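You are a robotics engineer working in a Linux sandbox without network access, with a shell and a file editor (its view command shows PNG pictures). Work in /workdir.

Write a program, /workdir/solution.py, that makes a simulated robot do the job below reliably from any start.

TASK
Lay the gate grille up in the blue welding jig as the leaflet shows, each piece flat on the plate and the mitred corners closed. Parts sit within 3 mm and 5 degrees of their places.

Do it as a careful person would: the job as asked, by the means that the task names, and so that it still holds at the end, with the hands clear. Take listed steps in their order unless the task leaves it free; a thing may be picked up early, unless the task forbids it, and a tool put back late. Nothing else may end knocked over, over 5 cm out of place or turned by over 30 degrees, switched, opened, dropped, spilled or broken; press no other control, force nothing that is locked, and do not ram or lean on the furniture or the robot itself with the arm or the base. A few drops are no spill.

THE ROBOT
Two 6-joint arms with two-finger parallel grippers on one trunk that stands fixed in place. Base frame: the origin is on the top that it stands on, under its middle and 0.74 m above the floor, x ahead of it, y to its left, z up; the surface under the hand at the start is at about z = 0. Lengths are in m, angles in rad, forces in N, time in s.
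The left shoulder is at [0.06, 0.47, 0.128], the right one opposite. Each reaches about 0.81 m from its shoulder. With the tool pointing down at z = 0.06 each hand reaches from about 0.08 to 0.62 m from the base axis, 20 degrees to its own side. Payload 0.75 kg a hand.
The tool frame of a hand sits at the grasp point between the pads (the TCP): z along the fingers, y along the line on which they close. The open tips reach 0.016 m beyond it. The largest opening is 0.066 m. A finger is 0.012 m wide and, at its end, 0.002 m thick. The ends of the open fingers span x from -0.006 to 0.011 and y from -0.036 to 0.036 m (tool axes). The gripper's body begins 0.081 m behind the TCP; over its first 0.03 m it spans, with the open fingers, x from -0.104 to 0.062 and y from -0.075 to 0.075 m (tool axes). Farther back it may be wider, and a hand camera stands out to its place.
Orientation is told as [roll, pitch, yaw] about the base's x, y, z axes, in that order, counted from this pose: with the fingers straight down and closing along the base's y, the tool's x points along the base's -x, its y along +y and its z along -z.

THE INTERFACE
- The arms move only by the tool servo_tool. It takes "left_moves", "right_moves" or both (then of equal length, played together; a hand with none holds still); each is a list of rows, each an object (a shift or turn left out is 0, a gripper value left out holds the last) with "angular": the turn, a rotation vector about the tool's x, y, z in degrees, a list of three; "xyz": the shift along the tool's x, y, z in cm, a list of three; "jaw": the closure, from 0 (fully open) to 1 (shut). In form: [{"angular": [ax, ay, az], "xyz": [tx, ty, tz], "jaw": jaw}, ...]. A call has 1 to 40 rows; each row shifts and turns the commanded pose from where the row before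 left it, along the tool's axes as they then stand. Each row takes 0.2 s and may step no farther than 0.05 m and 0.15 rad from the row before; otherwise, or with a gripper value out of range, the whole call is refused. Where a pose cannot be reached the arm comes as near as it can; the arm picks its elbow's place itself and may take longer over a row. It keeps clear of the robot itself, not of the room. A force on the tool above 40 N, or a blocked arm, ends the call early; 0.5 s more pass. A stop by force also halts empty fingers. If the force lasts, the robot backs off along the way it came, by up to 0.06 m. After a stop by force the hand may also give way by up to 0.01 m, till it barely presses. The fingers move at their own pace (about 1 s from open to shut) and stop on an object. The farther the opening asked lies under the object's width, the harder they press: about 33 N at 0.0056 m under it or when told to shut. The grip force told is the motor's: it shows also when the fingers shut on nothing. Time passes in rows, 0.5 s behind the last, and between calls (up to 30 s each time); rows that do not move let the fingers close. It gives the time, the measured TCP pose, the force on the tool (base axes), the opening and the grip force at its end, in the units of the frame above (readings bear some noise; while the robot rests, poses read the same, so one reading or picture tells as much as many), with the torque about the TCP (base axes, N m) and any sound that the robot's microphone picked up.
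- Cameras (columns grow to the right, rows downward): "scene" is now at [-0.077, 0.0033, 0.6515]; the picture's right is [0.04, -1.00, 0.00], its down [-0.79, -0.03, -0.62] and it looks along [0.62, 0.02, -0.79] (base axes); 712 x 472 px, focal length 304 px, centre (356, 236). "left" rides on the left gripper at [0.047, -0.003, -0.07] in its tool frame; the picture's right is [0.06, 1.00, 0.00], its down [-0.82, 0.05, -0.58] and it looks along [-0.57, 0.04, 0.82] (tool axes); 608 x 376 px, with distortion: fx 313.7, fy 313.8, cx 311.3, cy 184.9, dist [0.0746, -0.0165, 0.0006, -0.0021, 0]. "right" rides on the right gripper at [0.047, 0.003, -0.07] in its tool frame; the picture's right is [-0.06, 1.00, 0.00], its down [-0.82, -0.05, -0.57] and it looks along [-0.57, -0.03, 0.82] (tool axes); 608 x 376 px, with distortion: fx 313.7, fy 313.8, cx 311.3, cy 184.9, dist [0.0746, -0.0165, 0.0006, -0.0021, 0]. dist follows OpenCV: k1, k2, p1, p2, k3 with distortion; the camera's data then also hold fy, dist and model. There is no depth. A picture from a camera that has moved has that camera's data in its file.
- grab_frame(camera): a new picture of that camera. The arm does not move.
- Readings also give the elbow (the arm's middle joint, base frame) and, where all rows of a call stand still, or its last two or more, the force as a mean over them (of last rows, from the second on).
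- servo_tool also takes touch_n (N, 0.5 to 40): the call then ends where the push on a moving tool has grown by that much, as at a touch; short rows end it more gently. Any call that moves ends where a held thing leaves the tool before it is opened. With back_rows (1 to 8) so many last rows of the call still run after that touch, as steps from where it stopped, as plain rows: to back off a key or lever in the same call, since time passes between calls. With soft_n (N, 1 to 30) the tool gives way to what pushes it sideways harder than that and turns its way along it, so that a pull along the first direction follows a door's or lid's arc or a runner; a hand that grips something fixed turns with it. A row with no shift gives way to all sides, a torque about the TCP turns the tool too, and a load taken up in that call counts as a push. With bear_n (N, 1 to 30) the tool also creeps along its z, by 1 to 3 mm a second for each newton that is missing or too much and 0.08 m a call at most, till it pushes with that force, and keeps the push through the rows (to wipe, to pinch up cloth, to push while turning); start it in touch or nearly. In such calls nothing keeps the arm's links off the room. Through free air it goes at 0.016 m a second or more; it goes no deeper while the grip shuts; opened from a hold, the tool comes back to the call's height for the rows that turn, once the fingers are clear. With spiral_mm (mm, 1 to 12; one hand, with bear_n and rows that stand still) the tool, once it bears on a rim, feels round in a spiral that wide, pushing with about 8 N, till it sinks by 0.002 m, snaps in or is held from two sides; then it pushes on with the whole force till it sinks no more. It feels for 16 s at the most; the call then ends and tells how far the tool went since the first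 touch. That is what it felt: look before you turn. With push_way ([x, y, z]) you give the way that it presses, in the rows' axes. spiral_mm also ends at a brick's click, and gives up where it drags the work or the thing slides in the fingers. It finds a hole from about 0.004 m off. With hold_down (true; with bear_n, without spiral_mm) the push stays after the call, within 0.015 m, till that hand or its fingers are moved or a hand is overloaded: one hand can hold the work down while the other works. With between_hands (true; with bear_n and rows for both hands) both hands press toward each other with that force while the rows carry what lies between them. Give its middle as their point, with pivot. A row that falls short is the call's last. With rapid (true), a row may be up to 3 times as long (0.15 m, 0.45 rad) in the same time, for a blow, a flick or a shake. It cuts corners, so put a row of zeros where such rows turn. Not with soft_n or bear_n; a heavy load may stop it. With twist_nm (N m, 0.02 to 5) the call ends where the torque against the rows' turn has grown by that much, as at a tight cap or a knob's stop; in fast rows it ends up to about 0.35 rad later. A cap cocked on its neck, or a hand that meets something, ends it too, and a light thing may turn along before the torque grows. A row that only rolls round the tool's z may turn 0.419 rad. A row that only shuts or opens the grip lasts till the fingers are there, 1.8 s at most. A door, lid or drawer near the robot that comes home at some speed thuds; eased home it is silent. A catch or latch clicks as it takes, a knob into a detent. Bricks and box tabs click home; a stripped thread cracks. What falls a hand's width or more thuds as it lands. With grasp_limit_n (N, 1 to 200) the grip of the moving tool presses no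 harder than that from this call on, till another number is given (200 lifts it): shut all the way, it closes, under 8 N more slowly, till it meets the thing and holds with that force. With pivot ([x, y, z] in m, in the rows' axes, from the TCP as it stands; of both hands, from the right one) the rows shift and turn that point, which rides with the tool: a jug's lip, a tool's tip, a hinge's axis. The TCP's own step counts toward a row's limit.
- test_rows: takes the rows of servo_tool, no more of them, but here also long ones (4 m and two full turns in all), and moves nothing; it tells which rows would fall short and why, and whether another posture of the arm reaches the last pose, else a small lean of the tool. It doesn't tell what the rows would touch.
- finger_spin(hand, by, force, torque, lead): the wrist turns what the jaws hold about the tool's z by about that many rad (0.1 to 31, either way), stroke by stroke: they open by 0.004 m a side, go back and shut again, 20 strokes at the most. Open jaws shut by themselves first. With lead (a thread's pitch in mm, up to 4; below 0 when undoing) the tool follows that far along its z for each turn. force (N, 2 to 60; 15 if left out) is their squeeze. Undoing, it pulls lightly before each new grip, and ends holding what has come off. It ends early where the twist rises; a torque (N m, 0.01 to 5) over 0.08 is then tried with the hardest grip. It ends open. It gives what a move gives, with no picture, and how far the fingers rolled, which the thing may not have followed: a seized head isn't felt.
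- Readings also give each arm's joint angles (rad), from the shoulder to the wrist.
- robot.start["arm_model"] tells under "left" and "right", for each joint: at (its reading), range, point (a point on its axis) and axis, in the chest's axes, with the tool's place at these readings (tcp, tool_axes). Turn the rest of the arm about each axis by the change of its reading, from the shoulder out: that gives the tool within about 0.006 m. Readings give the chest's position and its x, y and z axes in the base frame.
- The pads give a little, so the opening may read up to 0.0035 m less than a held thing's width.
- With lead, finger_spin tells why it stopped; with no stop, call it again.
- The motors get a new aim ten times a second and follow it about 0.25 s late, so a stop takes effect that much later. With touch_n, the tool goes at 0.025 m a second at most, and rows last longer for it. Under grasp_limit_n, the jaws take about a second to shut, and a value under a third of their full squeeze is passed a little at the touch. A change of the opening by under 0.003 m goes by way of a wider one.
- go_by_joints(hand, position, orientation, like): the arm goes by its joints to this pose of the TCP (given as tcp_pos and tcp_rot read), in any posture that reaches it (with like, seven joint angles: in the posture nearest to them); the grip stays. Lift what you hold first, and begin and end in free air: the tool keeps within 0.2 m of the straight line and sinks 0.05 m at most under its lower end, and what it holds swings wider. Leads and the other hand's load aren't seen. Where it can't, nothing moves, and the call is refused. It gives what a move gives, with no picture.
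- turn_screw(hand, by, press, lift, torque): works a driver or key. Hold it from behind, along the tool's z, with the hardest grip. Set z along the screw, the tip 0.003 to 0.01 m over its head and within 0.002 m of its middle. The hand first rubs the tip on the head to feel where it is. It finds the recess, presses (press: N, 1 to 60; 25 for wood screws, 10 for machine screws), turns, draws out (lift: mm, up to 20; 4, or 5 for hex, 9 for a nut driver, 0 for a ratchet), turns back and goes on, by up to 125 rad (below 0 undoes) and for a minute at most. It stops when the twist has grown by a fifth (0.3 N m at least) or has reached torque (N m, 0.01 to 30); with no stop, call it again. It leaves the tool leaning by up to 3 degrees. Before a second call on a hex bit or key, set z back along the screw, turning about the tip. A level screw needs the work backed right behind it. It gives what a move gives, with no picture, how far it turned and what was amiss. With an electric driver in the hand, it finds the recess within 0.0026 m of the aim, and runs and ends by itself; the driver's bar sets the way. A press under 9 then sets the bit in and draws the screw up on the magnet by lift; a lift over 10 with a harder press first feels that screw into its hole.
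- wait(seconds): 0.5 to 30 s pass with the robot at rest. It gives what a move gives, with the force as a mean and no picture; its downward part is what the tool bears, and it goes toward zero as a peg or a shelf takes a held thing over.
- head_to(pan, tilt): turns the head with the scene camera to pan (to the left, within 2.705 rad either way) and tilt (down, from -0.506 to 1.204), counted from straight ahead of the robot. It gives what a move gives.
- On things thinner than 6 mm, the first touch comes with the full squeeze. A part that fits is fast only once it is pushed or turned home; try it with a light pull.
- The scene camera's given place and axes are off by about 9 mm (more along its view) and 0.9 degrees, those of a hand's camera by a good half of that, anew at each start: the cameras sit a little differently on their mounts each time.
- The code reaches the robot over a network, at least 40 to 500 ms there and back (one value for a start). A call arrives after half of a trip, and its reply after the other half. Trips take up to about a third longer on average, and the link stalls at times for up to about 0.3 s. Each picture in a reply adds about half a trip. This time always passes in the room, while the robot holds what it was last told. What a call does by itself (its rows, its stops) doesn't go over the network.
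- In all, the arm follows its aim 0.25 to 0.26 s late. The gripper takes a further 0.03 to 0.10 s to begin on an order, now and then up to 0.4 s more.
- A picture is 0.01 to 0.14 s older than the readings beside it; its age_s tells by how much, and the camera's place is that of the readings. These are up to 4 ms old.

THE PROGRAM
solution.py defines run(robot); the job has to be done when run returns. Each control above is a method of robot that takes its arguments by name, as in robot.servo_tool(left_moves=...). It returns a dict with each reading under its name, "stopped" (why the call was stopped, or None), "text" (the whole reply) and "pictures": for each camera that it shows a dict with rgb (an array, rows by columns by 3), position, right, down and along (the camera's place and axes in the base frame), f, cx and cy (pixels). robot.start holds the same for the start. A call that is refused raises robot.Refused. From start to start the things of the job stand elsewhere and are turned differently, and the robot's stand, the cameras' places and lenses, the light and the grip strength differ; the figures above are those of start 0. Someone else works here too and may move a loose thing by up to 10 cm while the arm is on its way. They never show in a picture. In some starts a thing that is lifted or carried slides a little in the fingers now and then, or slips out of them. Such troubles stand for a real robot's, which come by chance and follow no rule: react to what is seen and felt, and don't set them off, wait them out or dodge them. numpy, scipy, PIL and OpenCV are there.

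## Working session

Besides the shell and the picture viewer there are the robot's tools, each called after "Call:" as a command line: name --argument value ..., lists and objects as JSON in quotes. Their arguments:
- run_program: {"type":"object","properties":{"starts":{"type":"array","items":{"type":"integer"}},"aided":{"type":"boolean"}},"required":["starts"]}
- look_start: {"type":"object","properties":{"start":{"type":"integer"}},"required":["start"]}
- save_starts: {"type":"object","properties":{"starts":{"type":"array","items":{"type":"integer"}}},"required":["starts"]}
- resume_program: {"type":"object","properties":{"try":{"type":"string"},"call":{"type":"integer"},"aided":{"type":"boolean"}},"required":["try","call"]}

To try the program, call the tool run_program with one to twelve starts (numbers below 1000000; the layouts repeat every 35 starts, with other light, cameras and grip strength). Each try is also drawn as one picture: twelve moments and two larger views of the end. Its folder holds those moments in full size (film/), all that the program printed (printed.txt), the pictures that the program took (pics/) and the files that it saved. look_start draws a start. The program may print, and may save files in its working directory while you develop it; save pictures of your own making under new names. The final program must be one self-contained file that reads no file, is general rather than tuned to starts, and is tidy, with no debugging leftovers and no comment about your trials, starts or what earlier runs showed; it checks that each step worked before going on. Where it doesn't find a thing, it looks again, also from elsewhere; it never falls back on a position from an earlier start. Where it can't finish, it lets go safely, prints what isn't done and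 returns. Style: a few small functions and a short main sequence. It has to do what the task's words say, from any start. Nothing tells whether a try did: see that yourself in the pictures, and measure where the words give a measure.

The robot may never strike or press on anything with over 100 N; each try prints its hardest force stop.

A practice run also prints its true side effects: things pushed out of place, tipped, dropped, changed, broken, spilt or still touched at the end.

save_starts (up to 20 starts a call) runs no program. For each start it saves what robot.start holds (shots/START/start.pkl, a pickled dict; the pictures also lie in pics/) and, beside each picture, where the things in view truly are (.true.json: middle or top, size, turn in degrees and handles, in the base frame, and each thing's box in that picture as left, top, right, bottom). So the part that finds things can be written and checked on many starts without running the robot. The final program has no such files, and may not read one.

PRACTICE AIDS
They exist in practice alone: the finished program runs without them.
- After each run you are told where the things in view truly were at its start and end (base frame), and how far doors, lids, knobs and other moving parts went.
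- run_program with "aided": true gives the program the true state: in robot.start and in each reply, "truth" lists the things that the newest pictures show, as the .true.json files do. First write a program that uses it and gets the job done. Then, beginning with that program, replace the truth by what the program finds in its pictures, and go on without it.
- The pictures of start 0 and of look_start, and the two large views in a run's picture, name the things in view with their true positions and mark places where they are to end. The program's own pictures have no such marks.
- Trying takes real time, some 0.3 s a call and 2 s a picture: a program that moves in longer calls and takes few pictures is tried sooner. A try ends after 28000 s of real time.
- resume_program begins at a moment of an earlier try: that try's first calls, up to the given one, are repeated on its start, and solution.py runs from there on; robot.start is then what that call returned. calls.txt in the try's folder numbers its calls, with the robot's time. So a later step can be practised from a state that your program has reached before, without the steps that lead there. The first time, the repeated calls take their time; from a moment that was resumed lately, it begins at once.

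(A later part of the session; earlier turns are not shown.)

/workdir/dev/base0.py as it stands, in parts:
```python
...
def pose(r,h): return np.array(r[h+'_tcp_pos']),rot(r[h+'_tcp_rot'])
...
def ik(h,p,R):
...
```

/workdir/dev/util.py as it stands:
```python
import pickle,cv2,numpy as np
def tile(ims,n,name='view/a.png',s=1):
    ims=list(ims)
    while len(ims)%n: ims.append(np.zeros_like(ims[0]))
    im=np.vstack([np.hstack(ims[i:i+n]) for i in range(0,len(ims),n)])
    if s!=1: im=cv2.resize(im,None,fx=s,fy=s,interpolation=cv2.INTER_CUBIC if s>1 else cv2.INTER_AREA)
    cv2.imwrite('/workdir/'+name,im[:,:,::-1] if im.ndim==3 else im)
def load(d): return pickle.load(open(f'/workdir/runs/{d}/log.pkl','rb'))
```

Call:
run_program --starts '[36,44,45,49,50,52,55,57,61,63,66,69]' --aided true

```text
start 36: the program ran to its end; ended at 113 s after 83 calls; force stops 0; side effects: none; picture: runs/006_start36/film.png
truly, at the start (base frame, m): blue welding jig middle [0.335, 0.11, 0.012], turned -90.0 degrees; grille ring middle [0.24, -0.116, 0.025], turned 163.0 degrees; grille ring middle [0.238, -0.214, 0.025], turned -4.0 degrees; grille ring middle [0.165, 0.035, 0.01], turned 72.0 degrees; grille ring middle [0.352, -0.337, 0.018], turned -98.0 degrees; grille diamond middle [0.168, -0.111, 0.01], turned -161.0 degrees; grille diamond middle [0.276, -0.358, 0.01], turned 2.0 degrees; grille bar middle [0.4, -0.216, 0.023], turned 168.0 degrees; grille bar middle [0.471, -0.324, 0.008], turned 29.0 degrees; long mitred tube middle [0.217, 0.414, 0.023], turned -112.0 degrees; long mitred tube middle [0.306, 0.414, 0.025], turned -91.0 degrees; short mitred tube middle [0.51, 0.417, 0.017], turned -6.0 degrees; short mitred tube middle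 [0.498, 0.367, 0.018], turned -2.0 degrees; ring board middle [0.335, -0.185, 0.008], turned -90.0 degrees; tube board middle [0.333, 0.414, 0.008], turned -91.0 degrees; leaflet middle [0.55, 0.11, 0.133], turned -90.0 degrees
truly, at the end (base frame, m): blue welding jig middle [0.335, 0.11, 0.012], turned -90.0 degrees; grille ring middle [0.24, -0.116, 0.025], turned 163.0 degrees; grille ring middle [0.238, -0.214, 0.025], turned -4.0 degrees; grille ring middle [0.165, 0.035, 0.01], turned 72.0 degrees; grille ring middle [0.352, -0.337, 0.018], turned -98.0 degrees; grille diamond middle [0.168, -0.111, 0.01], turned -161.0 degrees; grille diamond middle [0.276, -0.358, 0.01], turned 2.0 degrees; grille bar middle [0.4, -0.216, 0.023], turned 168.0 degrees; grille bar middle [0.471, -0.324, 0.008], turned 29.0 degrees; long mitred tube middle [0.217, 0.414, 0.023], turned -112.0 degrees; long mitred tube middle [0.306, 0.414, 0.025], turned -91.0 degrees; short mitred tube middle [0.51, 0.417, 0.017], turned -6.0 degrees; short mitred tube middle [0.498, 0.367, 0.018], turned -2.0 degrees; tube board middle [0.333, 0.414, 0.008], turned -91.0 degrees
[]

start 44: the program ran to its end; ended at 122 s after 83 calls; force stops 0; side effects: none; picture: runs/006_start44/film.png
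truly, at the start (base frame, m): blue welding jig middle [0.273, 0.001, 0.012], turned -5.0 degrees; grille ring middle [0.174, -0.222, 0.01], turned -165.0 degrees; grille ring middle [0.283, -0.47, 0.01], turned 44.0 degrees; grille ring middle [0.259, -0.252, 0.025], turned -110.0 degrees; grille ring middle [0.338, -0.371, 0.025], turned -112.0 degrees; grille diamond middle [0.202, -0.341, 0.01], turned 11.0 degrees; grille diamond middle [0.414, -0.438, 0.018], turned -127.0 degrees; grille bar middle [0.51, -0.399, 0.008], turned 6.0 degrees; grille bar middle [0.423, -0.322, 0.023], turned -93.0 degrees; long mitred tube middle [0.162, 0.274, 0.01], turned -67.0 degrees; long mitred tube middle [0.308, 0.305, 0.025], turned -90.0 degrees; short mitred tube middle [0.362, 0.305, 0.025], turned -90.0 degrees; short mitred tube middle [0.459, 0.306, 0.01], turned -86.0 degrees; leaflet middle [0.55, 0.01, 0.133], turned -90.0 degrees; tube board middle [0.335, 0.305, 0.008], turned -90.0 degrees; ring board middle [0.335, -0.285, 0.008], turned -90.0 degrees
truly, at the end (base frame, m): blue welding jig middle [0.273, 0.001, 0.012], turned -5.0 degrees; grille ring middle [0.174, -0.222, 0.01], turned -165.0 degrees; grille ring middle [0.283, -0.47, 0.01], turned 44.0 degrees; grille ring middle [0.259, -0.252, 0.025], turned -110.0 degrees; grille ring middle [0.338, -0.371, 0.025], turned -112.0 degrees; grille diamond middle [0.202, -0.341, 0.01], turned 11.0 degrees; grille diamond middle [0.414, -0.438, 0.018], turned -127.0 degrees; grille bar middle [0.51, -0.399, 0.008], turned 6.0 degrees; grille bar middle [0.423, -0.322, 0.023], turned -93.0 degrees; long mitred tube middle [0.162, 0.274, 0.01], turned -67.0 degrees; long mitred tube middle [0.308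, 0.305, 0.025], turned -90.0 degrees; short mitred tube middle [0.362, 0.305, 0.025], turned -90.0 degrees; short mitred tube middle [0.459, 0.306, 0.01], turned -86.0 degrees
[]

start 45: the program ran to its end; ended at 107 s after 83 calls; force stops 0; side effects: none; picture: runs/006_start45/film.png
truly, at the start (base frame, m): blue welding jig middle [0.335, -0.04, 0.012], turned -90.0 degrees; grille ring middle [0.243, -0.495, 0.01], turned -47.0 degrees; grille ring middle [0.168, -0.122, 0.01], turned -104.0 degrees; grille ring middle [0.346, -0.317, 0.025], turned 170.0 degrees; grille ring middle [0.172, -0.038, 0.01], turned -138.0 degrees; grille diamond middle [0.214, -0.411, 0.02], turned -135.0 degrees; grille diamond middle [0.225, -0.217, 0.02], turned -8.0 degrees; grille bar middle [0.42, -0.265, 0.023], turned -90.0 degrees; grille bar middle [0.457, -0.396, 0.008], turned -86.0 degrees; long mitred tube middle [0.194, 0.278, 0.02], turned -61.0 degrees; long mitred tube middle [0.308, 0.255, 0.025], turned -90.0 degrees; short mitred tube middle [0.362, 0.255, 0.025], turned -90.0 degrees; short mitred tube middle [0.479, 0.26, 0.02], turned -1.0 degrees; tube board middle [0.335, 0.255, 0.008], turned -90.0 degrees; leaflet middle [0.55, -0.04, 0.133], turned -90.0 degrees; ring board middle [0.335, -0.335, 0.008], turned -90.0 degrees
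truly, at the end (base frame, m): blue welding jig middle [0.335, -0.04, 0.012], turned -90.0 degrees; grille ring middle [0.243, -0.495, 0.01], turned -47.0 degrees; grille ring middle [0.168, -0.122, 0.01], turned -104.0 degrees; grille ring middle [0.29, -0.344, 0.025], turned 170.0 degrees; grille ring middle [0.172, -0.038, 0.01], turned -138.0 degrees; grille diamond middle [0.214, -0.411, 0.02], turned -135.0 degrees; grille diamond middle [0.225, -0.217, 0.02], turned -8.0 degrees; grille bar middle [0.42, -0.265, 0.023], turned -90.0 degrees; grille bar middle [0.457, -0.396, 0.008], turned -86.0 degrees; long mitred tube middle [0.194, 0.278, 0.02], turned -61.0 degrees; long mitred tube middle [0.308, 0.255, 0.025], turned -90.0 degrees; short mitred tube middle [0.362, 0.255, 0.025], turned -90.0 degrees; short mitred tube middle [0.479, 0.26, 0.02], turned -1.0 degrees
[]

start 49: the program ran to its end; ended at 105 s after 83 calls; force stops 0; side effects: none; picture: runs/006_start49/film.png
truly, at the start (base frame, m): blue welding jig middle [0.285, 0.11, 0.012], turned -90.0 degrees; grille ring middle [0.284, -0.324, 0.021], turned 31.0 degrees; grille ring middle [0.434, -0.245, 0.01], turned 116.0 degrees; grille ring middle [0.263, -0.23, 0.025], turned 13.0 degrees; grille ring middle [0.464, -0.156, 0.01], turned 21.0 degrees; grille diamond middle [0.169, -0.2, 0.022], turned 43.0 degrees; grille diamond middle [0.142, -0.088, 0.01], turned -28.0 degrees; grille bar middle [0.37, -0.115, 0.023], turned -90.0 degrees; grille bar middle [0.415, -0.338, 0.008], turned 173.0 degrees; long mitred tube middle [0.204, 0.405, 0.025], turned -90.0 degrees; long mitred tube middle [0.258, 0.405, 0.025], turned -90.0 degrees; short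 mitred tube middle [0.312, 0.405, 0.025], turned -90.0 degrees; short mitred tube middle [0.413, 0.455, 0.021], turned 133.0 degrees; leaflet middle [0.5, 0.11, 0.133], turned -90.0 degrees; ring board middle [0.285, -0.185, 0.008], turned -90.0 degrees; tube board middle [0.285, 0.405, 0.008], turned -90.0 degrees
truly, at the end (base frame, m): blue welding jig middle [0.285, 0.11, 0.012], turned -90.0 degrees; grille ring middle [0.284, -0.324, 0.021], turned 31.0 degrees; grille ring middle [0.434, -0.245, 0.01], turned 116.0 degrees; grille ring middle [0.263, -0.23, 0.025], turned 13.0 degrees; grille ring middle [0.464, -0.156, 0.01], turned 21.0 degrees; grille diamond middle [0.169, -0.2, 0.022], turned 43.0 degrees; grille diamond middle [0.142, -0.088, 0.01], turned -28.0 degrees; grille bar middle [0.37, -0.115, 0.023], turned -90.0 degrees; grille bar middle [0.415, -0.338, 0.008], turned 173.0 degrees; long mitred tube middle [0.204, 0.405, 0.025], turned -90.0 degrees; long mitred tube middle [0.258, 0.405, 0.025], turned -90.0 degrees; short mitred tube middle [0.312, 0.405, 0.025], turned -90.0 degrees; short mitred tube middle [0.413, 0.455, 0.021], turned 133.0 degrees; tube board middle [0.285, 0.405, 0.008], turned -90.0 degrees
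[]

start 50: the program ran to its end; ended at 125 s after 83 calls; force stops 0; side effects: none; picture: runs/006_start50/film.png
truly, at the start (base frame, m): blue welding jig middle [0.335, 0.21, 0.012], turned -90.0 degrees; grille ring middle [0.178, -0.015, 0.01], turned -95.0 degrees; grille ring middle [0.297, -0.033, 0.025], turned 16.0 degrees; grille ring middle [0.481, -0.102, 0.01], turned -40.0 degrees; grille ring middle [0.168, 0.076, 0.01], turned 45.0 degrees; grille diamond middle [0.18, -0.18, 0.01], turned 2.0 degrees; grille diamond middle [0.391, -0.159, 0.025], turned 98.0 degrees; grille bar middle [0.38, -0.254, 0.008], turned -162.0 degrees; grille bar middle [0.245, -0.238, 0.008], turned -6.0 degrees; long mitred tube middle [0.18, 0.546, 0.01], turned -85.0 degrees; long mitred tube middle [0.318, 0.576, 0.025], turned 90.0 degrees; short mitred tube middle [0.358, 0.512, 0.025], turned -89.0 degrees; short mitred tube middle [0.469, 0.533, 0.019], turned 57.0 degrees; tube board middle [0.331, 0.511, 0.008], turned -89.0 degrees; leaflet middle [0.55, 0.21, 0.133], turned -90.0 degrees; ring board middle [0.333, -0.074, 0.008], turned -91.0 degrees
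truly, at the end (base frame, m): blue welding jig middle [0.335, 0.21, 0.012], turned -90.0 degrees; grille ring middle [0.178, -0.015, 0.01], turned -95.0 degrees; grille ring middle [0.297, -0.033, 0.025], turned 16.0 degrees; grille ring middle [0.481, -0.102, 0.01], turned -40.0 degrees; grille ring middle [0.168, 0.076, 0.01], turned 45.0 degrees; grille diamond middle [0.18, -0.18, 0.01], turned 2.0 degrees; grille diamond middle [0.391, -0.159, 0.025], turned 98.0 degrees; grille bar middle [0.38, -0.254, 0.008], turned -162.0 degrees; grille bar middle [0.245, -0.238, 0.008], turned -6.0 degrees; long mitred tube middle [0.18, 0.546, 0.01], turned -85.0 degrees; long mitred tube middle [0.318, 0.576, 0.025], turned 90.0 degrees; short mitred tube middle [0.358, 0.512, 0.025], turned -89.0 degrees; short mitred tube middle [0.469, 0.533, 0.019], turned 57.0 degrees; tube board middle [0.331, 0.511, 0.008], turned -89.0 degrees
[('left', array([0.18, 0.55, 0.07]), None, ["n: row 3 (row 3: the arm would meet the robot's body; short by 0.031 m and 0.0 rad)"])]

start 52: the program ran to its end; ended at 139 s after 83 calls; force stops 0; side effects: none; picture: runs/006_start52/film.png
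truly, at the start (base frame, m): blue welding jig middle [0.335, 0.01, 0.012], turned -90.0 degrees; grille ring middle [0.354, -0.279, 0.025], turned -4.0 degrees; grille ring middle [0.248, -0.379, 0.025], turned 37.0 degrees; grille ring middle [0.176, -0.184, 0.01], turned -77.0 degrees; grille ring middle [0.443, -0.421, 0.018], turned 166.0 degrees; grille diamond middle [0.198, -0.081, 0.01], turned -147.0 degrees; grille diamond middle [0.389, -0.191, 0.025], turned 174.0 degrees; grille bar middle [0.343, -0.469, 0.008], turned -167.0 degrees; grille bar middle [0.163, -0.288, 0.008], turned -85.0 degrees; long mitred tube middle [0.268, 0.289, 0.025], turned -87.0 degrees; long mitred tube middle [0.18, 0.224, 0.01], turned -103.0 degrees; short mitred tube middle [0.509, 0.298, 0.01], turned -131.0 degrees; short mitred tube middle [0.351, 0.309, 0.025], turned 128.0 degrees; tube board middle [0.335, 0.305, 0.008], turned -90.0 degrees; leaflet middle [0.55, 0.01, 0.133], turned -90.0 degrees; ring board middle [0.335, -0.285, 0.008], turned -90.0 degrees
truly, at the end (base frame, m): blue welding jig middle [0.335, 0.01, 0.012], turned -90.0 degrees; grille ring middle [0.354, -0.279, 0.025], turned -4.0 degrees; grille ring middle [0.248, -0.379, 0.025], turned 37.0 degrees; grille ring middle [0.176, -0.184, 0.01], turned -77.0 degrees; grille ring middle [0.443, -0.421, 0.018], turned 166.0 degrees; grille diamond middle [0.198, -0.081, 0.01], turned -147.0 degrees; grille diamond middle [0.389, -0.191, 0.025], turned 174.0 degrees; grille bar middle [0.343, -0.469, 0.008], turned -167.0 degrees; grille bar middle [0.163, -0.288, 0.008], turned -85.0 degrees; long mitred tube middle [0.268, 0.289, 0.025], turned -87.0 degrees; long mitred tube middle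 [0.18, 0.224, 0.01], turned -103.0 degrees; short mitred tube middle [0.509, 0.298, 0.01], turned -131.0 degrees; short mitred tube middle [0.351, 0.309, 0.025], turned 128.0 degrees
[]

start 55: the program ran to its end; ended at 101 s after 83 calls; force stops 0; side effects: none; picture: runs/006_start55/film.png
truly, at the start (base frame, m): blue welding jig middle [0.335, -0.04, 0.012], turned -90.0 degrees; grille ring middle [0.385, -0.505, 0.01], turned -103.0 degrees; grille ring middle [0.189, -0.383, 0.01], turned 68.0 degrees; grille ring middle [0.268, -0.477, 0.02], turned -132.0 degrees; grille ring middle [0.389, -0.332, 0.025], turned -3.0 degrees; grille diamond middle [0.386, -0.432, 0.025], turned 37.0 degrees; grille diamond middle [0.494, -0.439, 0.01], turned -177.0 degrees; grille bar middle [0.185, -0.208, 0.008], turned -116.0 degrees; grille bar middle [0.486, -0.344, 0.008], turned 62.0 degrees; long mitred tube middle [0.18, 0.277, 0.01], turned 102.0 degrees; long mitred tube middle [0.308, 0.255, 0.025], turned -90.0 degrees; short mitred tube middle [0.362, 0.255, 0.025], turned -90.0 degrees; short mitred tube middle [0.476, 0.318, 0.019], turned 50.0 degrees; leaflet middle [0.55, -0.04, 0.133], turned -90.0 degrees; tube board middle [0.335, 0.255, 0.008], turned -90.0 degrees; ring board middle [0.335, -0.335, 0.008], turned -90.0 degrees
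truly, at the end (base frame, m): blue welding jig middle [0.335, -0.04, 0.012], turned -90.0 degrees; grille ring middle [0.385, -0.505, 0.01], turned -103.0 degrees; grille ring middle [0.189, -0.383, 0.01], turned 68.0 degrees; grille ring middle [0.268, -0.477, 0.02], turned -132.0 degrees; grille ring middle [0.389, -0.332, 0.025], turned -3.0 degrees; grille diamond middle [0.386, -0.432, 0.025], turned 37.0 degrees; grille diamond middle [0.494, -0.439, 0.01], turned -177.0 degrees; grille bar middle [0.185, -0.208, 0.008], turned -116.0 degrees; grille bar middle [0.486, -0.344, 0.008], turned 62.0 degrees; long mitred tube middle [0.18, 0.277, 0.01], turned 102.0 degrees; long mitred tube middle [0.308, 0.255, 0.025], turned -90.0 degrees; short mitred tube middle [0.362, 0.255, 0.025], turned -90.0 degrees; short mitred tube middle [0.476, 0.318, 0.019], turned 50.0 degrees
[]

start 57: the program ran to its end; ended at 114 s after 83 calls; force stops 0; side effects: none; picture: runs/006_start57/film.png
truly, at the start (base frame, m): blue welding jig middle [0.335, 0.01, 0.012], turned -90.0 degrees; grille ring middle [0.212, -0.193, 0.02], turned 64.0 degrees; grille ring middle [0.265, -0.285, 0.025], turned -90.0 degrees; grille ring middle [0.33, -0.181, 0.025], turned -138.0 degrees; grille ring middle [0.18, -0.371, 0.01], turned 21.0 degrees; grille diamond middle [0.268, -0.439, 0.018], turned -120.0 degrees; grille diamond middle [0.336, -0.342, 0.025], turned -157.0 degrees; grille bar middle [0.519, -0.288, 0.008], turned -118.0 degrees; grille bar middle [0.439, -0.436, 0.008], turned 38.0 degrees; long mitred tube middle [0.219, 0.225, 0.024], turned 8.0 degrees; long mitred tube middle [0.188, 0.053, 0.01], turned -104.0 degrees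; short mitred tube middle [0.46, 0.379, 0.01], turned -83.0 degrees; short mitred tube middle [0.356, 0.393, 0.025], turned 38.0 degrees; ring board middle [0.335, -0.285, 0.008], turned -90.0 degrees; leaflet middle [0.55, 0.01, 0.133], turned -90.0 degrees; tube board middle [0.335, 0.305, 0.008], turned -90.0 degrees
truly, at the end (base frame, m): blue welding jig middle [0.335, 0.01, 0.012], turned -90.0 degrees; grille ring middle [0.212, -0.193, 0.02], turned 64.0 degrees; grille ring middle [0.265, -0.285, 0.025], turned -90.0 degrees; grille ring middle [0.33, -0.181, 0.025], turned -138.0 degrees; grille ring middle [0.18, -0.371, 0.01], turned 21.0 degrees; grille diamond middle [0.268, -0.439, 0.018], turned -120.0 degrees; grille diamond middle [0.336, -0.342, 0.025], turned -157.0 degrees; grille bar middle [0.519, -0.288, 0.008], turned -118.0 degrees; grille bar middle [0.439, -0.436, 0.008], turned 38.0 degrees; long mitred tube middle [0.219, 0.225, 0.024], turned 8.0 degrees; long mitred tube middle [0.188, 0.053, 0.01], turned -104.0 degrees; short mitred tube middle [0.46, 0.379, 0.01], turned -83.0 degrees; short mitred tube middle [0.356, 0.393, 0.025], turned 38.0 degrees
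[]

start 61: the program ran to its end; ended at 140 s after 83 calls; force stops 0; side effects: none; picture: runs/006_start61/film.png
truly, at the start (base frame, m): blue welding jig middle [0.335, 0.01, 0.012], turned -90.0 degrees; grille ring middle [0.191, -0.105, 0.01], turned 76.0 degrees; grille ring middle [0.311, -0.351, 0.025], turned -165.0 degrees; grille ring middle [0.161, -0.015, 0.01], turned -114.0 degrees; grille ring middle [0.23, -0.414, 0.019], turned 67.0 degrees; grille diamond middle [0.288, -0.197, 0.025], turned 65.0 degrees; grille diamond middle [0.187, -0.267, 0.01], turned 31.0 degrees; grille bar middle [0.456, -0.346, 0.02], turned 22.0 degrees; grille bar middle [0.345, -0.466, 0.008], turned -129.0 degrees; long mitred tube middle [0.186, 0.325, 0.01], turned 96.0 degrees; long mitred tube middle [0.408, 0.418, 0.025], turned 2.0 degrees; short mitred tube middle [0.314, 0.31, 0.025], turned -107.0 degrees; short mitred tube middle [0.413, 0.259, 0.025], turned 104.0 degrees; tube board middle [0.33, 0.315, 0.008], turned -88.0 degrees; leaflet middle [0.55, 0.01, 0.133], turned -90.0 degrees; ring board middle [0.335, -0.285, 0.008], turned -90.0 degrees
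truly, at the end (base frame, m): blue welding jig middle [0.335, 0.01, 0.012], turned -90.0 degrees; grille ring middle [0.191, -0.105, 0.01], turned 76.0 degrees; grille ring middle [0.311, -0.351, 0.025], turned -165.0 degrees; grille ring middle [0.161, -0.015, 0.01], turned -114.0 degrees; grille ring middle [0.23, -0.414, 0.019], turned 67.0 degrees; grille diamond middle [0.288, -0.197, 0.025], turned 65.0 degrees; grille diamond middle [0.187, -0.267, 0.01], turned 31.0 degrees; grille bar middle [0.456, -0.346, 0.02], turned 22.0 degrees; grille bar middle [0.345, -0.466, 0.008], turned -129.0 degrees; long mitred tube middle [0.186, 0.325, 0.01], turned 96.0 degrees; long mitred tube middle [0.408, 0.418, 0.025], turned 2.0 degrees; short mitred tube middle [0.314, 0.31, 0.025], turned -107.0 degrees; short mitred tube middle [0.413, 0.259, 0.025], turned 104.0 degrees
[]

start 63: the program ran to its end; ended at 116 s after 83 calls; force stops 0; side effects: none; picture: runs/006_start63/film.png
truly, at the start (base frame, m): blue welding jig middle [0.294, 0.108, 0.012], turned 87.0 degrees; grille ring middle [0.258, -0.145, 0.025], turned -178.0 degrees; grille ring middle [0.48, -0.183, 0.01], turned -89.0 degrees; grille ring middle [0.183, -0.322, 0.01], turned 6.0 degrees; grille ring middle [0.178, -0.175, 0.01], turned 105.0 degrees; grille diamond middle [0.312, -0.33, 0.018], turned 89.0 degrees; grille diamond middle [0.341, -0.187, 0.025], turned -156.0 degrees; grille bar middle [0.42, -0.115, 0.023], turned -90.0 degrees; grille bar middle [0.209, -0.251, 0.019], turned 23.0 degrees; long mitred tube middle [0.254, 0.405, 0.025], turned -90.0 degrees; long mitred tube middle [0.308, 0.405, 0.025], turned -90.0 degrees; short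 mitred tube middle [0.181, 0.413, 0.01], turned -100.0 degrees; short mitred tube middle [0.477, 0.362, 0.02], turned 0.0 degrees; ring board middle [0.335, -0.185, 0.008], turned -90.0 degrees; leaflet middle [0.55, 0.11, 0.133], turned -90.0 degrees; tube board middle [0.335, 0.405, 0.008], turned -90.0 degrees
truly, at the end (base frame, m): blue welding jig middle [0.294, 0.108, 0.012], turned 87.0 degrees; grille ring middle [0.258, -0.145, 0.025], turned -178.0 degrees; grille ring middle [0.48, -0.183, 0.01], turned -89.0 degrees; grille ring middle [0.183, -0.322, 0.01], turned 6.0 degrees; grille ring middle [0.178, -0.175, 0.01], turned 105.0 degrees; grille diamond middle [0.312, -0.33, 0.018], turned 89.0 degrees; grille diamond middle [0.341, -0.187, 0.025], turned -156.0 degrees; grille bar middle [0.42, -0.115, 0.023], turned -90.0 degrees; grille bar middle [0.209, -0.251, 0.019], turned 23.0 degrees; long mitred tube middle [0.254, 0.405, 0.025], turned -90.0 degrees; long mitred tube middle [0.308, 0.405, 0.025], turned -90.0 degrees; short mitred tube middle [0.181, 0.413, 0.01], turned -100.0 degrees; short mitred tube middle [0.477, 0.362, 0.02], turned 0.0 degrees; tube board middle [0.335, 0.405, 0.008], turned -90.0 degrees
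[('left', array([0.18, 0.41, 0.07]), None, ["n: row 2 (row 2: the arm would meet the robot's body; short by 0.004 m and 0.0 rad)"])]

start 66: the program crashed; ended at 15 s after 11 calls; force stops 0; side effects: none; picture: runs/006_start66/film.png
truly, at the start (base frame, m): 
truly, at the end (base frame, m): 
Traceback (most recent call last):
  File "solution.py", line 72, in run
    J=np.array([t for t in T if 'jig' in t['name']][0]['centre'])
               ~~~~~~~~~~~~~~~~~~~~~~~~~~~~~~~~~~~~^^^
IndexError: list index out of range

start 69: the program ran to its end; ended at 92 s after 83 calls; force stops 0; side effects: none; picture: runs/006_start69/film.png
truly, at the start (base frame, m): blue welding jig middle [0.324, -0.003, 0.012], turned 93.0 degrees; grille ring middle [0.158, 0.065, 0.01], turned -18.0 degrees; grille ring middle [0.22, -0.263, 0.022], turned 57.0 degrees; grille ring middle [0.182, -0.359, 0.01], turned -123.0 degrees; grille ring middle [0.436, -0.422, 0.019], turned 48.0 degrees; grille diamond middle [0.357, -0.445, 0.01], turned 151.0 degrees; grille diamond middle [0.309, -0.273, 0.025], turned 117.0 degrees; grille bar middle [0.449, -0.241, 0.022], turned -179.0 degrees; grille bar middle [0.455, -0.326, 0.02], turned 166.0 degrees; long mitred tube middle [0.185, 0.263, 0.019], turned -58.0 degrees; long mitred tube middle [0.308, 0.305, 0.025], turned -90.0 degrees; short mitred tube middle [0.362, 0.305, 0.025], turned -90.0 degrees; short mitred tube middle [0.411, 0.368, 0.025], turned -103.0 degrees; ring board middle [0.335, -0.285, 0.008], turned -90.0 degrees; tube board middle [0.335, 0.305, 0.008], turned -90.0 degrees; leaflet middle [0.55, 0.01, 0.133], turned -90.0 degrees
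truly, at the end (base frame, m): blue welding jig middle [0.324, -0.003, 0.012], turned 93.0 degrees; grille ring middle [0.132, -0.006, 0.01], turned -16.0 degrees; grille ring middle [0.22, -0.263, 0.022], turned 57.0 degrees; grille ring middle [0.182, -0.359, 0.01], turned -123.0 degrees; grille ring middle [0.436, -0.422, 0.019], turned 48.0 degrees; grille diamond middle [0.357, -0.445, 0.01], turned 151.0 degrees; grille diamond middle [0.309, -0.273, 0.025], turned 117.0 degrees; grille bar middle [0.449, -0.241, 0.022], turned -179.0 degrees; grille bar middle [0.455, -0.326, 0.02], turned 166.0 degrees; long mitred tube middle [0.185, 0.263, 0.019], turned -58.0 degrees; long mitred tube middle [0.308, 0.305, 0.025], turned -90.0 degrees; short mitred tube middle [0.362, 0.305, 0.025], turned -90.0 degrees; short mitred tube middle [0.411, 0.368, 0.025], turned -103.0 degrees
[]
```

```bash
df -h /workdir
```

```text
Filesystem      Size  Used Avail Use% Mounted on
/dev/vda        252G  2.2G   80G   3% /
```

```bash
cd /workdir/dev; python3 -c "
from util import *
P=[l for l in load('006_start61') if l[0]=='pic' and isinstance(l[2],tuple)]
tile([P[i][3]['rgb'] for i in range(24) if i not in(4,5,10,11)],4,s=.75)
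"
```

```text
(no output)
```

View /workdir/view/a.png

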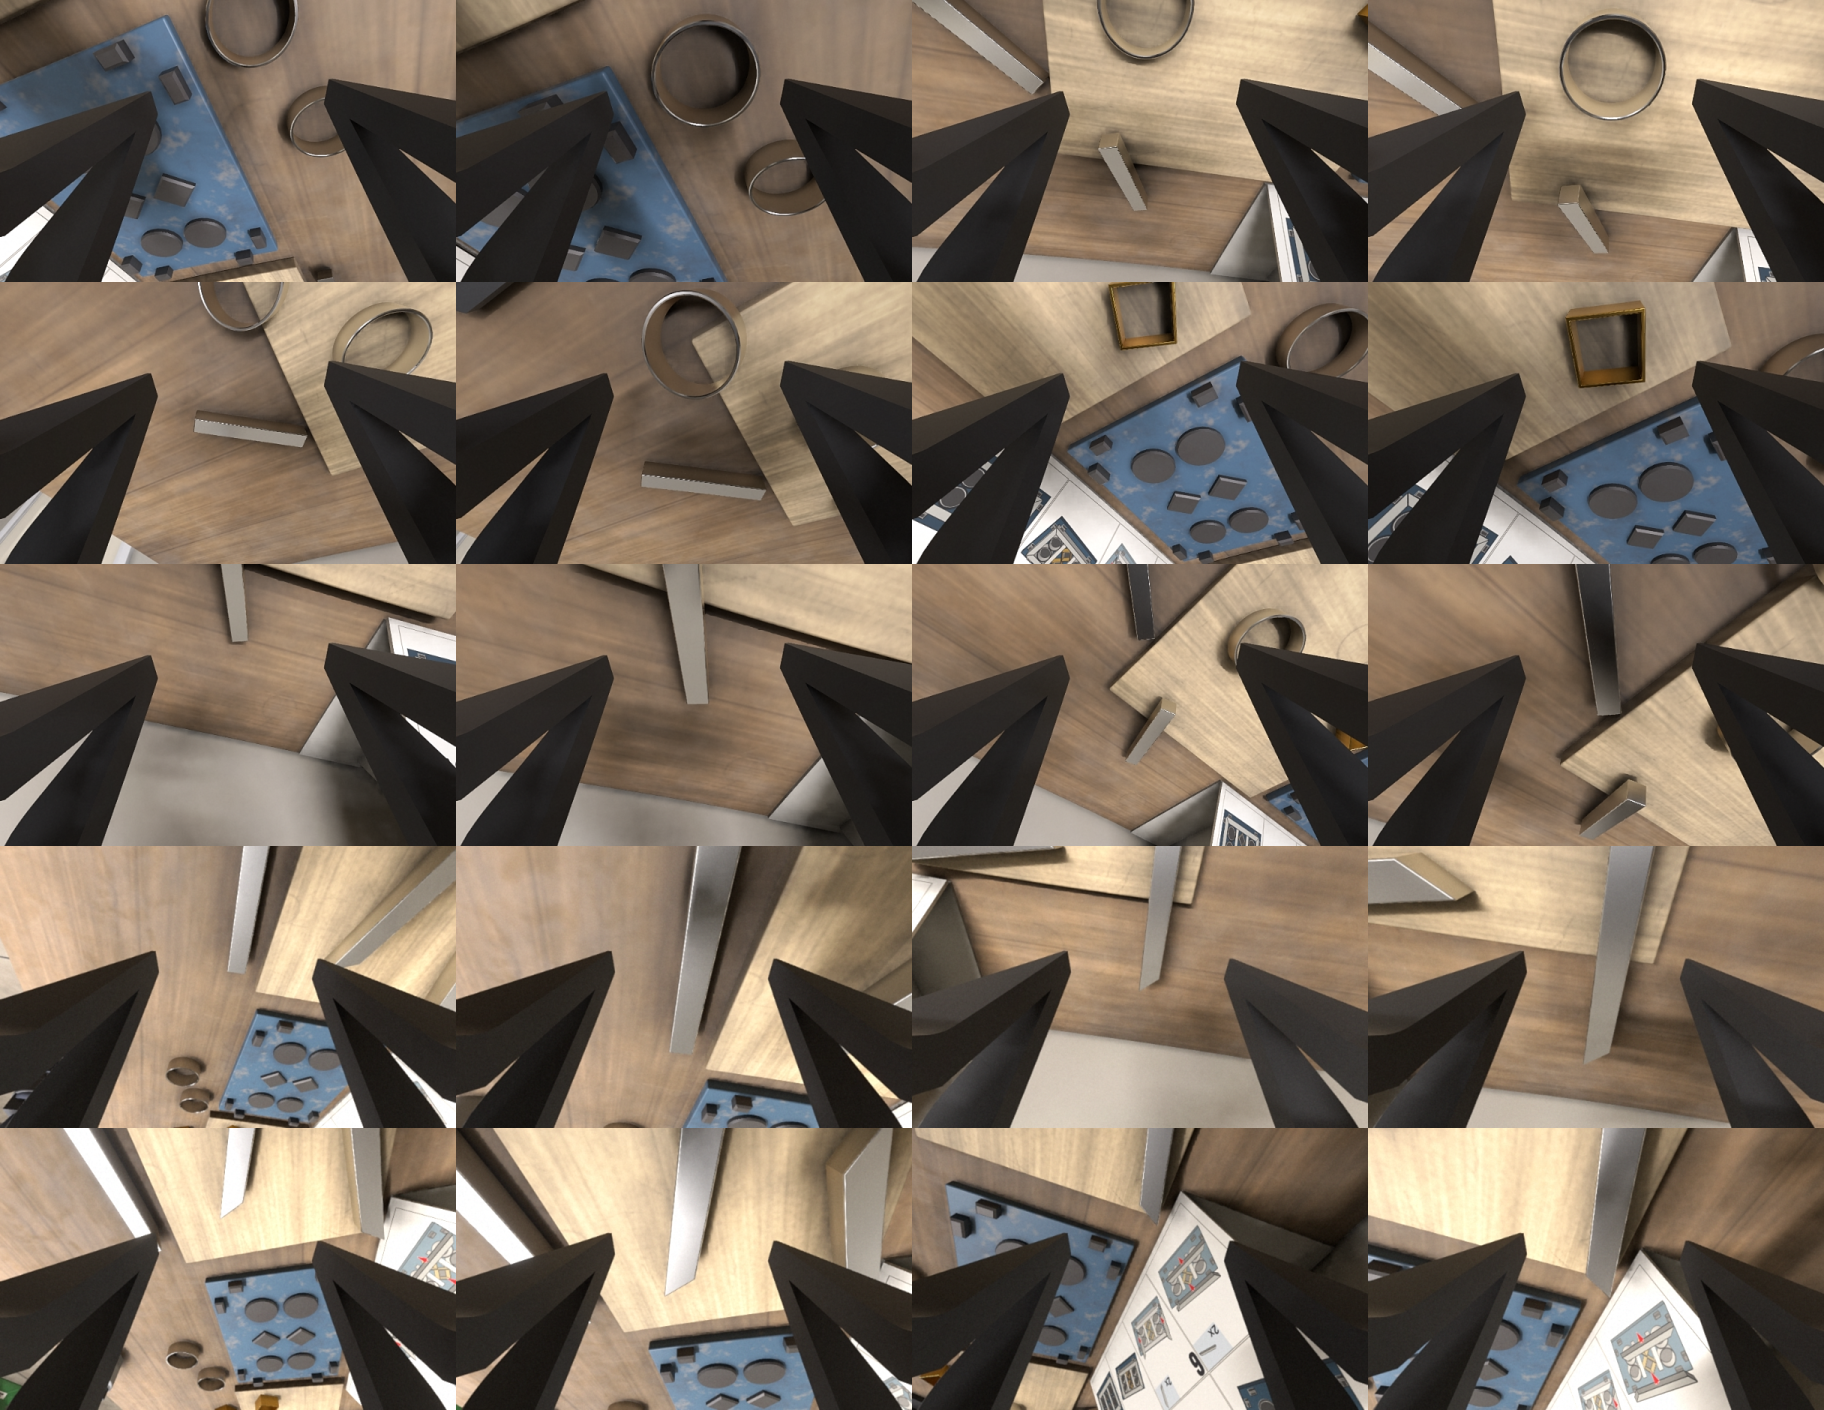

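```bash
cd /workdir/dev; python3 -c "
from util import *
L=load('006_start61');P=[l[3]['rgb'] for l in L if l[0]=='pic' and isinstance(l[2],tuple)]
a=[P[1][10:180,240:420],P[9][0:170,230:410],P[19][0:170,0:180]]
S=lambda s,k:[l[3]['rgb'] for l in load('006_start%d'%s) if l[0]=='pic' and l[2]=='survey'][k]
top=cv2.resize(np.hstack(a),(1620,510),interpolation=cv2.INTER_CUBIC)
r=[cv2.resize(S(s,0)[150:350,86:626],(1620,600),interpolation=cv2.INTER_CUBIC) for s in(61,55)]
tile([np.vstack([top]+r)],1)
"
```

```text
(no output)
```

View /workdir/view/a.png

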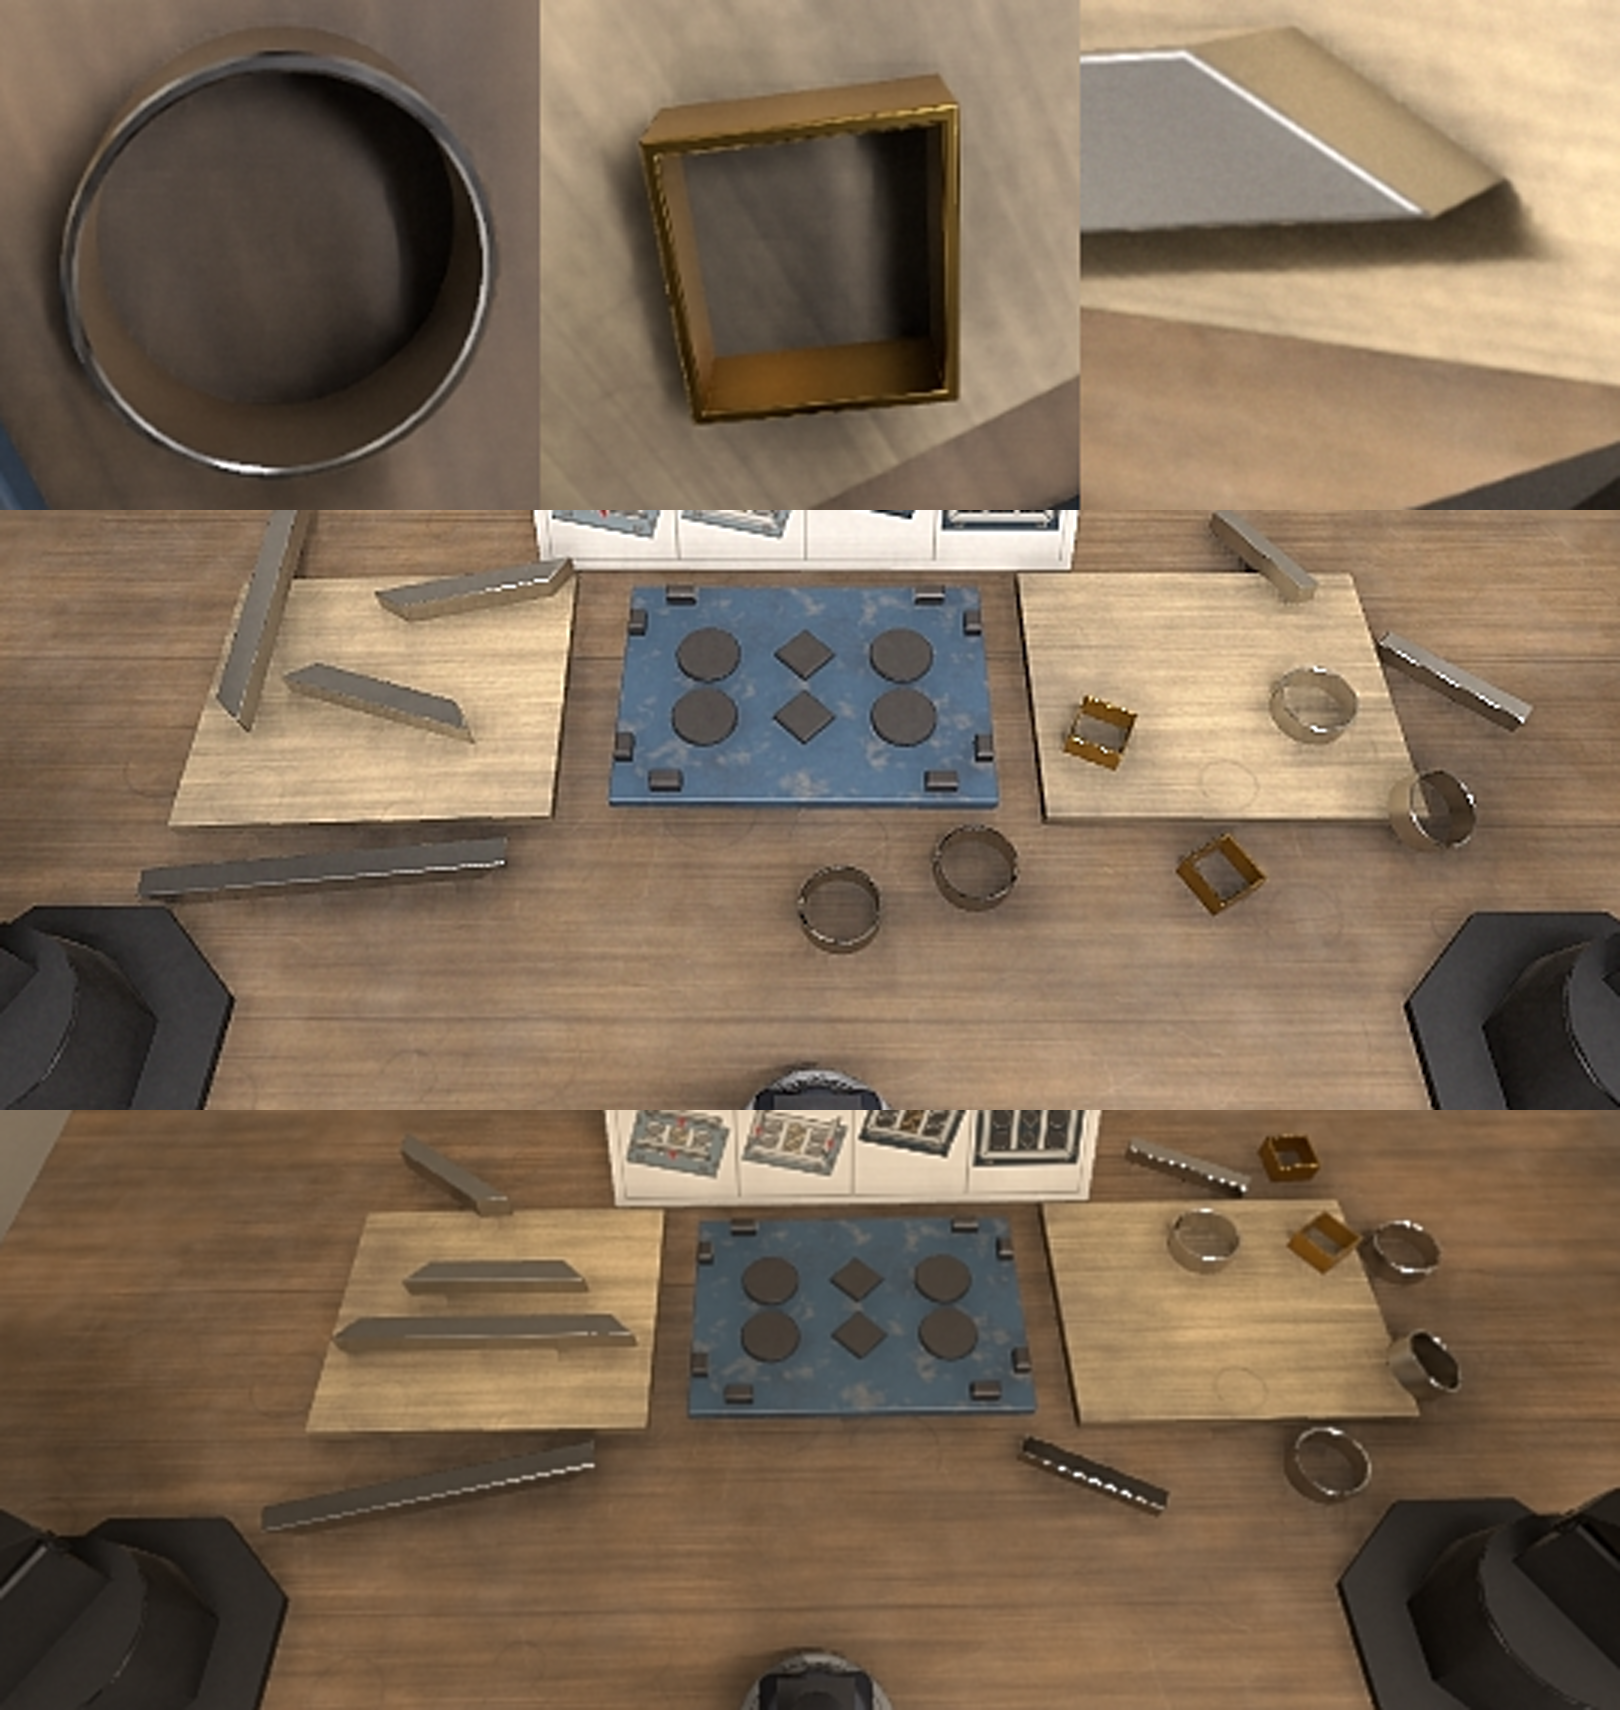

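```bash
cd /workdir/dev; cat > fr0.py <<'E'
from util import *
from base0 import *
import glob,os
np.set_printoptions(precision=1)
W=np.full((600,1500,3),255,np.uint8)
for ri,r in enumerate(sorted(glob.glob('../runs/00[56]*/log.pkl'))):
    L=load(r.split('/')[2])
    for h in('left','right'):
        prev=None;X=[]
        for l in L:
            if l[0]=='short' and l[1]==h: break
            if l[0]=='go' and l[1]==h:
                c=ik(h,l[2],l[3]);m=ik(h,*pose(l[4],h))
                if c is not None and m is not None and prev is not None: X.append((c-prev,c-m,c))
                prev=c
        X=np.array(X);out=[]
        for j in range(6):
            k=abs(X[:,0,j])>.03
            if k.sum()<4: out.append('   -   ');continue
            A=np.c_[np.sign(X[k,0,j]),np.ones(k.sum())];x=np.linalg.lstsq(A,X[k,1,j],rcond=None)[0];out.append('%4.1f%+5.1f(%3.1f)'%(x[0]*1e3,x[1]*1e3,(A@x-X[k,1,j]).std()*1e3))
            for a,b in X[:,:2,j]: cv2.circle(W,(int(250+500*(j%3)+40*np.arcsinh(a/.005)),int(150+300*(j//3)-b*8000)),1,(255,0,0) if ri<4 else (0,0,255),-1)
        if ri%2==0: print(r.split('/')[2][9:],h[0],*out)
for j in range(6): cv2.drawMarker(W,(250+500*(j%3),150+300*(j//3)),(0,0,0),0,160)
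tile([W],1)
E
python3 fr0.py
```

```text
0 l  0.6 +2.8(2.1)  8.9 -9.6(8.3)  3.2 +8.7(8.6)  3.8 -5.9(4.8)  1.2 -9.2(5.7)  4.2 +5.1(4.8)
0 r -0.8 +1.4(6.5) 10.0 -6.9(6.4)  1.9 +4.2(10.3) -1.0 -2.5(14.9)  2.6 -3.7(5.6) -0.1 +5.4(15.3)
18 l  0.7 +2.7(1.5) 10.5 -6.6(6.5)  4.2 +2.6(5.3)  2.0 -9.7(3.1)  2.5 -3.8(4.6)  3.1 +5.1(2.5)
18 r  0.3 +0.2(4.0)  9.7-10.3(6.5)  3.6 +9.2(11.2)  0.4 -3.0(10.3)  0.4 -8.1(6.7)  0.8 +3.1(8.1)
36 l -1.2 -0.4(5.6)  8.0 -1.0(6.2)  8.3 -5.7(7.2)    -     6.4 +2.0(5.5) -3.5 -3.3(3.3)
36 r -2.2 +0.7(7.1) 10.7 +1.8(6.2)  8.3 -9.0(7.3)    -     5.2 +5.5(4.3)  4.9 +3.7(6.2)
45 l -0.5 +1.8(6.2) 10.3 +1.5(7.3)  7.9-11.1(6.8)    -     2.5 +9.6(4.2)  2.0 -0.9(5.5)
45 r -1.0 +0.4(5.3)  8.3 -2.0(7.6)  4.6 -7.1(7.5)    -     2.8 +4.8(6.3)  3.4 +5.5(6.3)
50 l    -       -       -       -       -       -   
50 r -1.9 -3.6(5.8) 10.0-13.2(11.2)  6.9 -1.8(10.1)    -     3.8 -1.1(5.9)  2.7 -5.6(8.1)
55 l -0.6 -0.3(5.6) 10.8 -1.2(6.2)  5.9 -5.5(5.3)    -     3.3 +6.4(4.6)  2.0 -4.0(5.3)
55 r  0.3 -0.7(4.3)  9.1 -4.7(4.8)  8.1 -5.1(3.6)    -     4.6 +6.2(3.2)  3.7 +1.4(4.7)
61 l  1.1 +0.5(3.7) 10.0 -3.8(6.5)  7.4 -5.9(7.0)    -     4.2 +4.1(5.4)  3.7 -2.8(3.6)
61 r -2.4 +1.7(4.3)  9.4 -0.5(6.5)  6.3 -4.2(5.1)    -     5.1 +1.8(3.7)  5.3 +4.0(6.5)
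69 l  0.3 +1.4(9.1) 12.1 -2.3(6.9)  8.9 -3.8(7.7)    -     5.4 +3.8(5.8)  8.4 -0.5(6.0)
69 r -0.0 +0.3(6.9)  7.9 -4.4(11.3)  6.6 +3.2(10.7)    -     4.0 -4.4(8.2)  5.0 +1.0(5.8)
```

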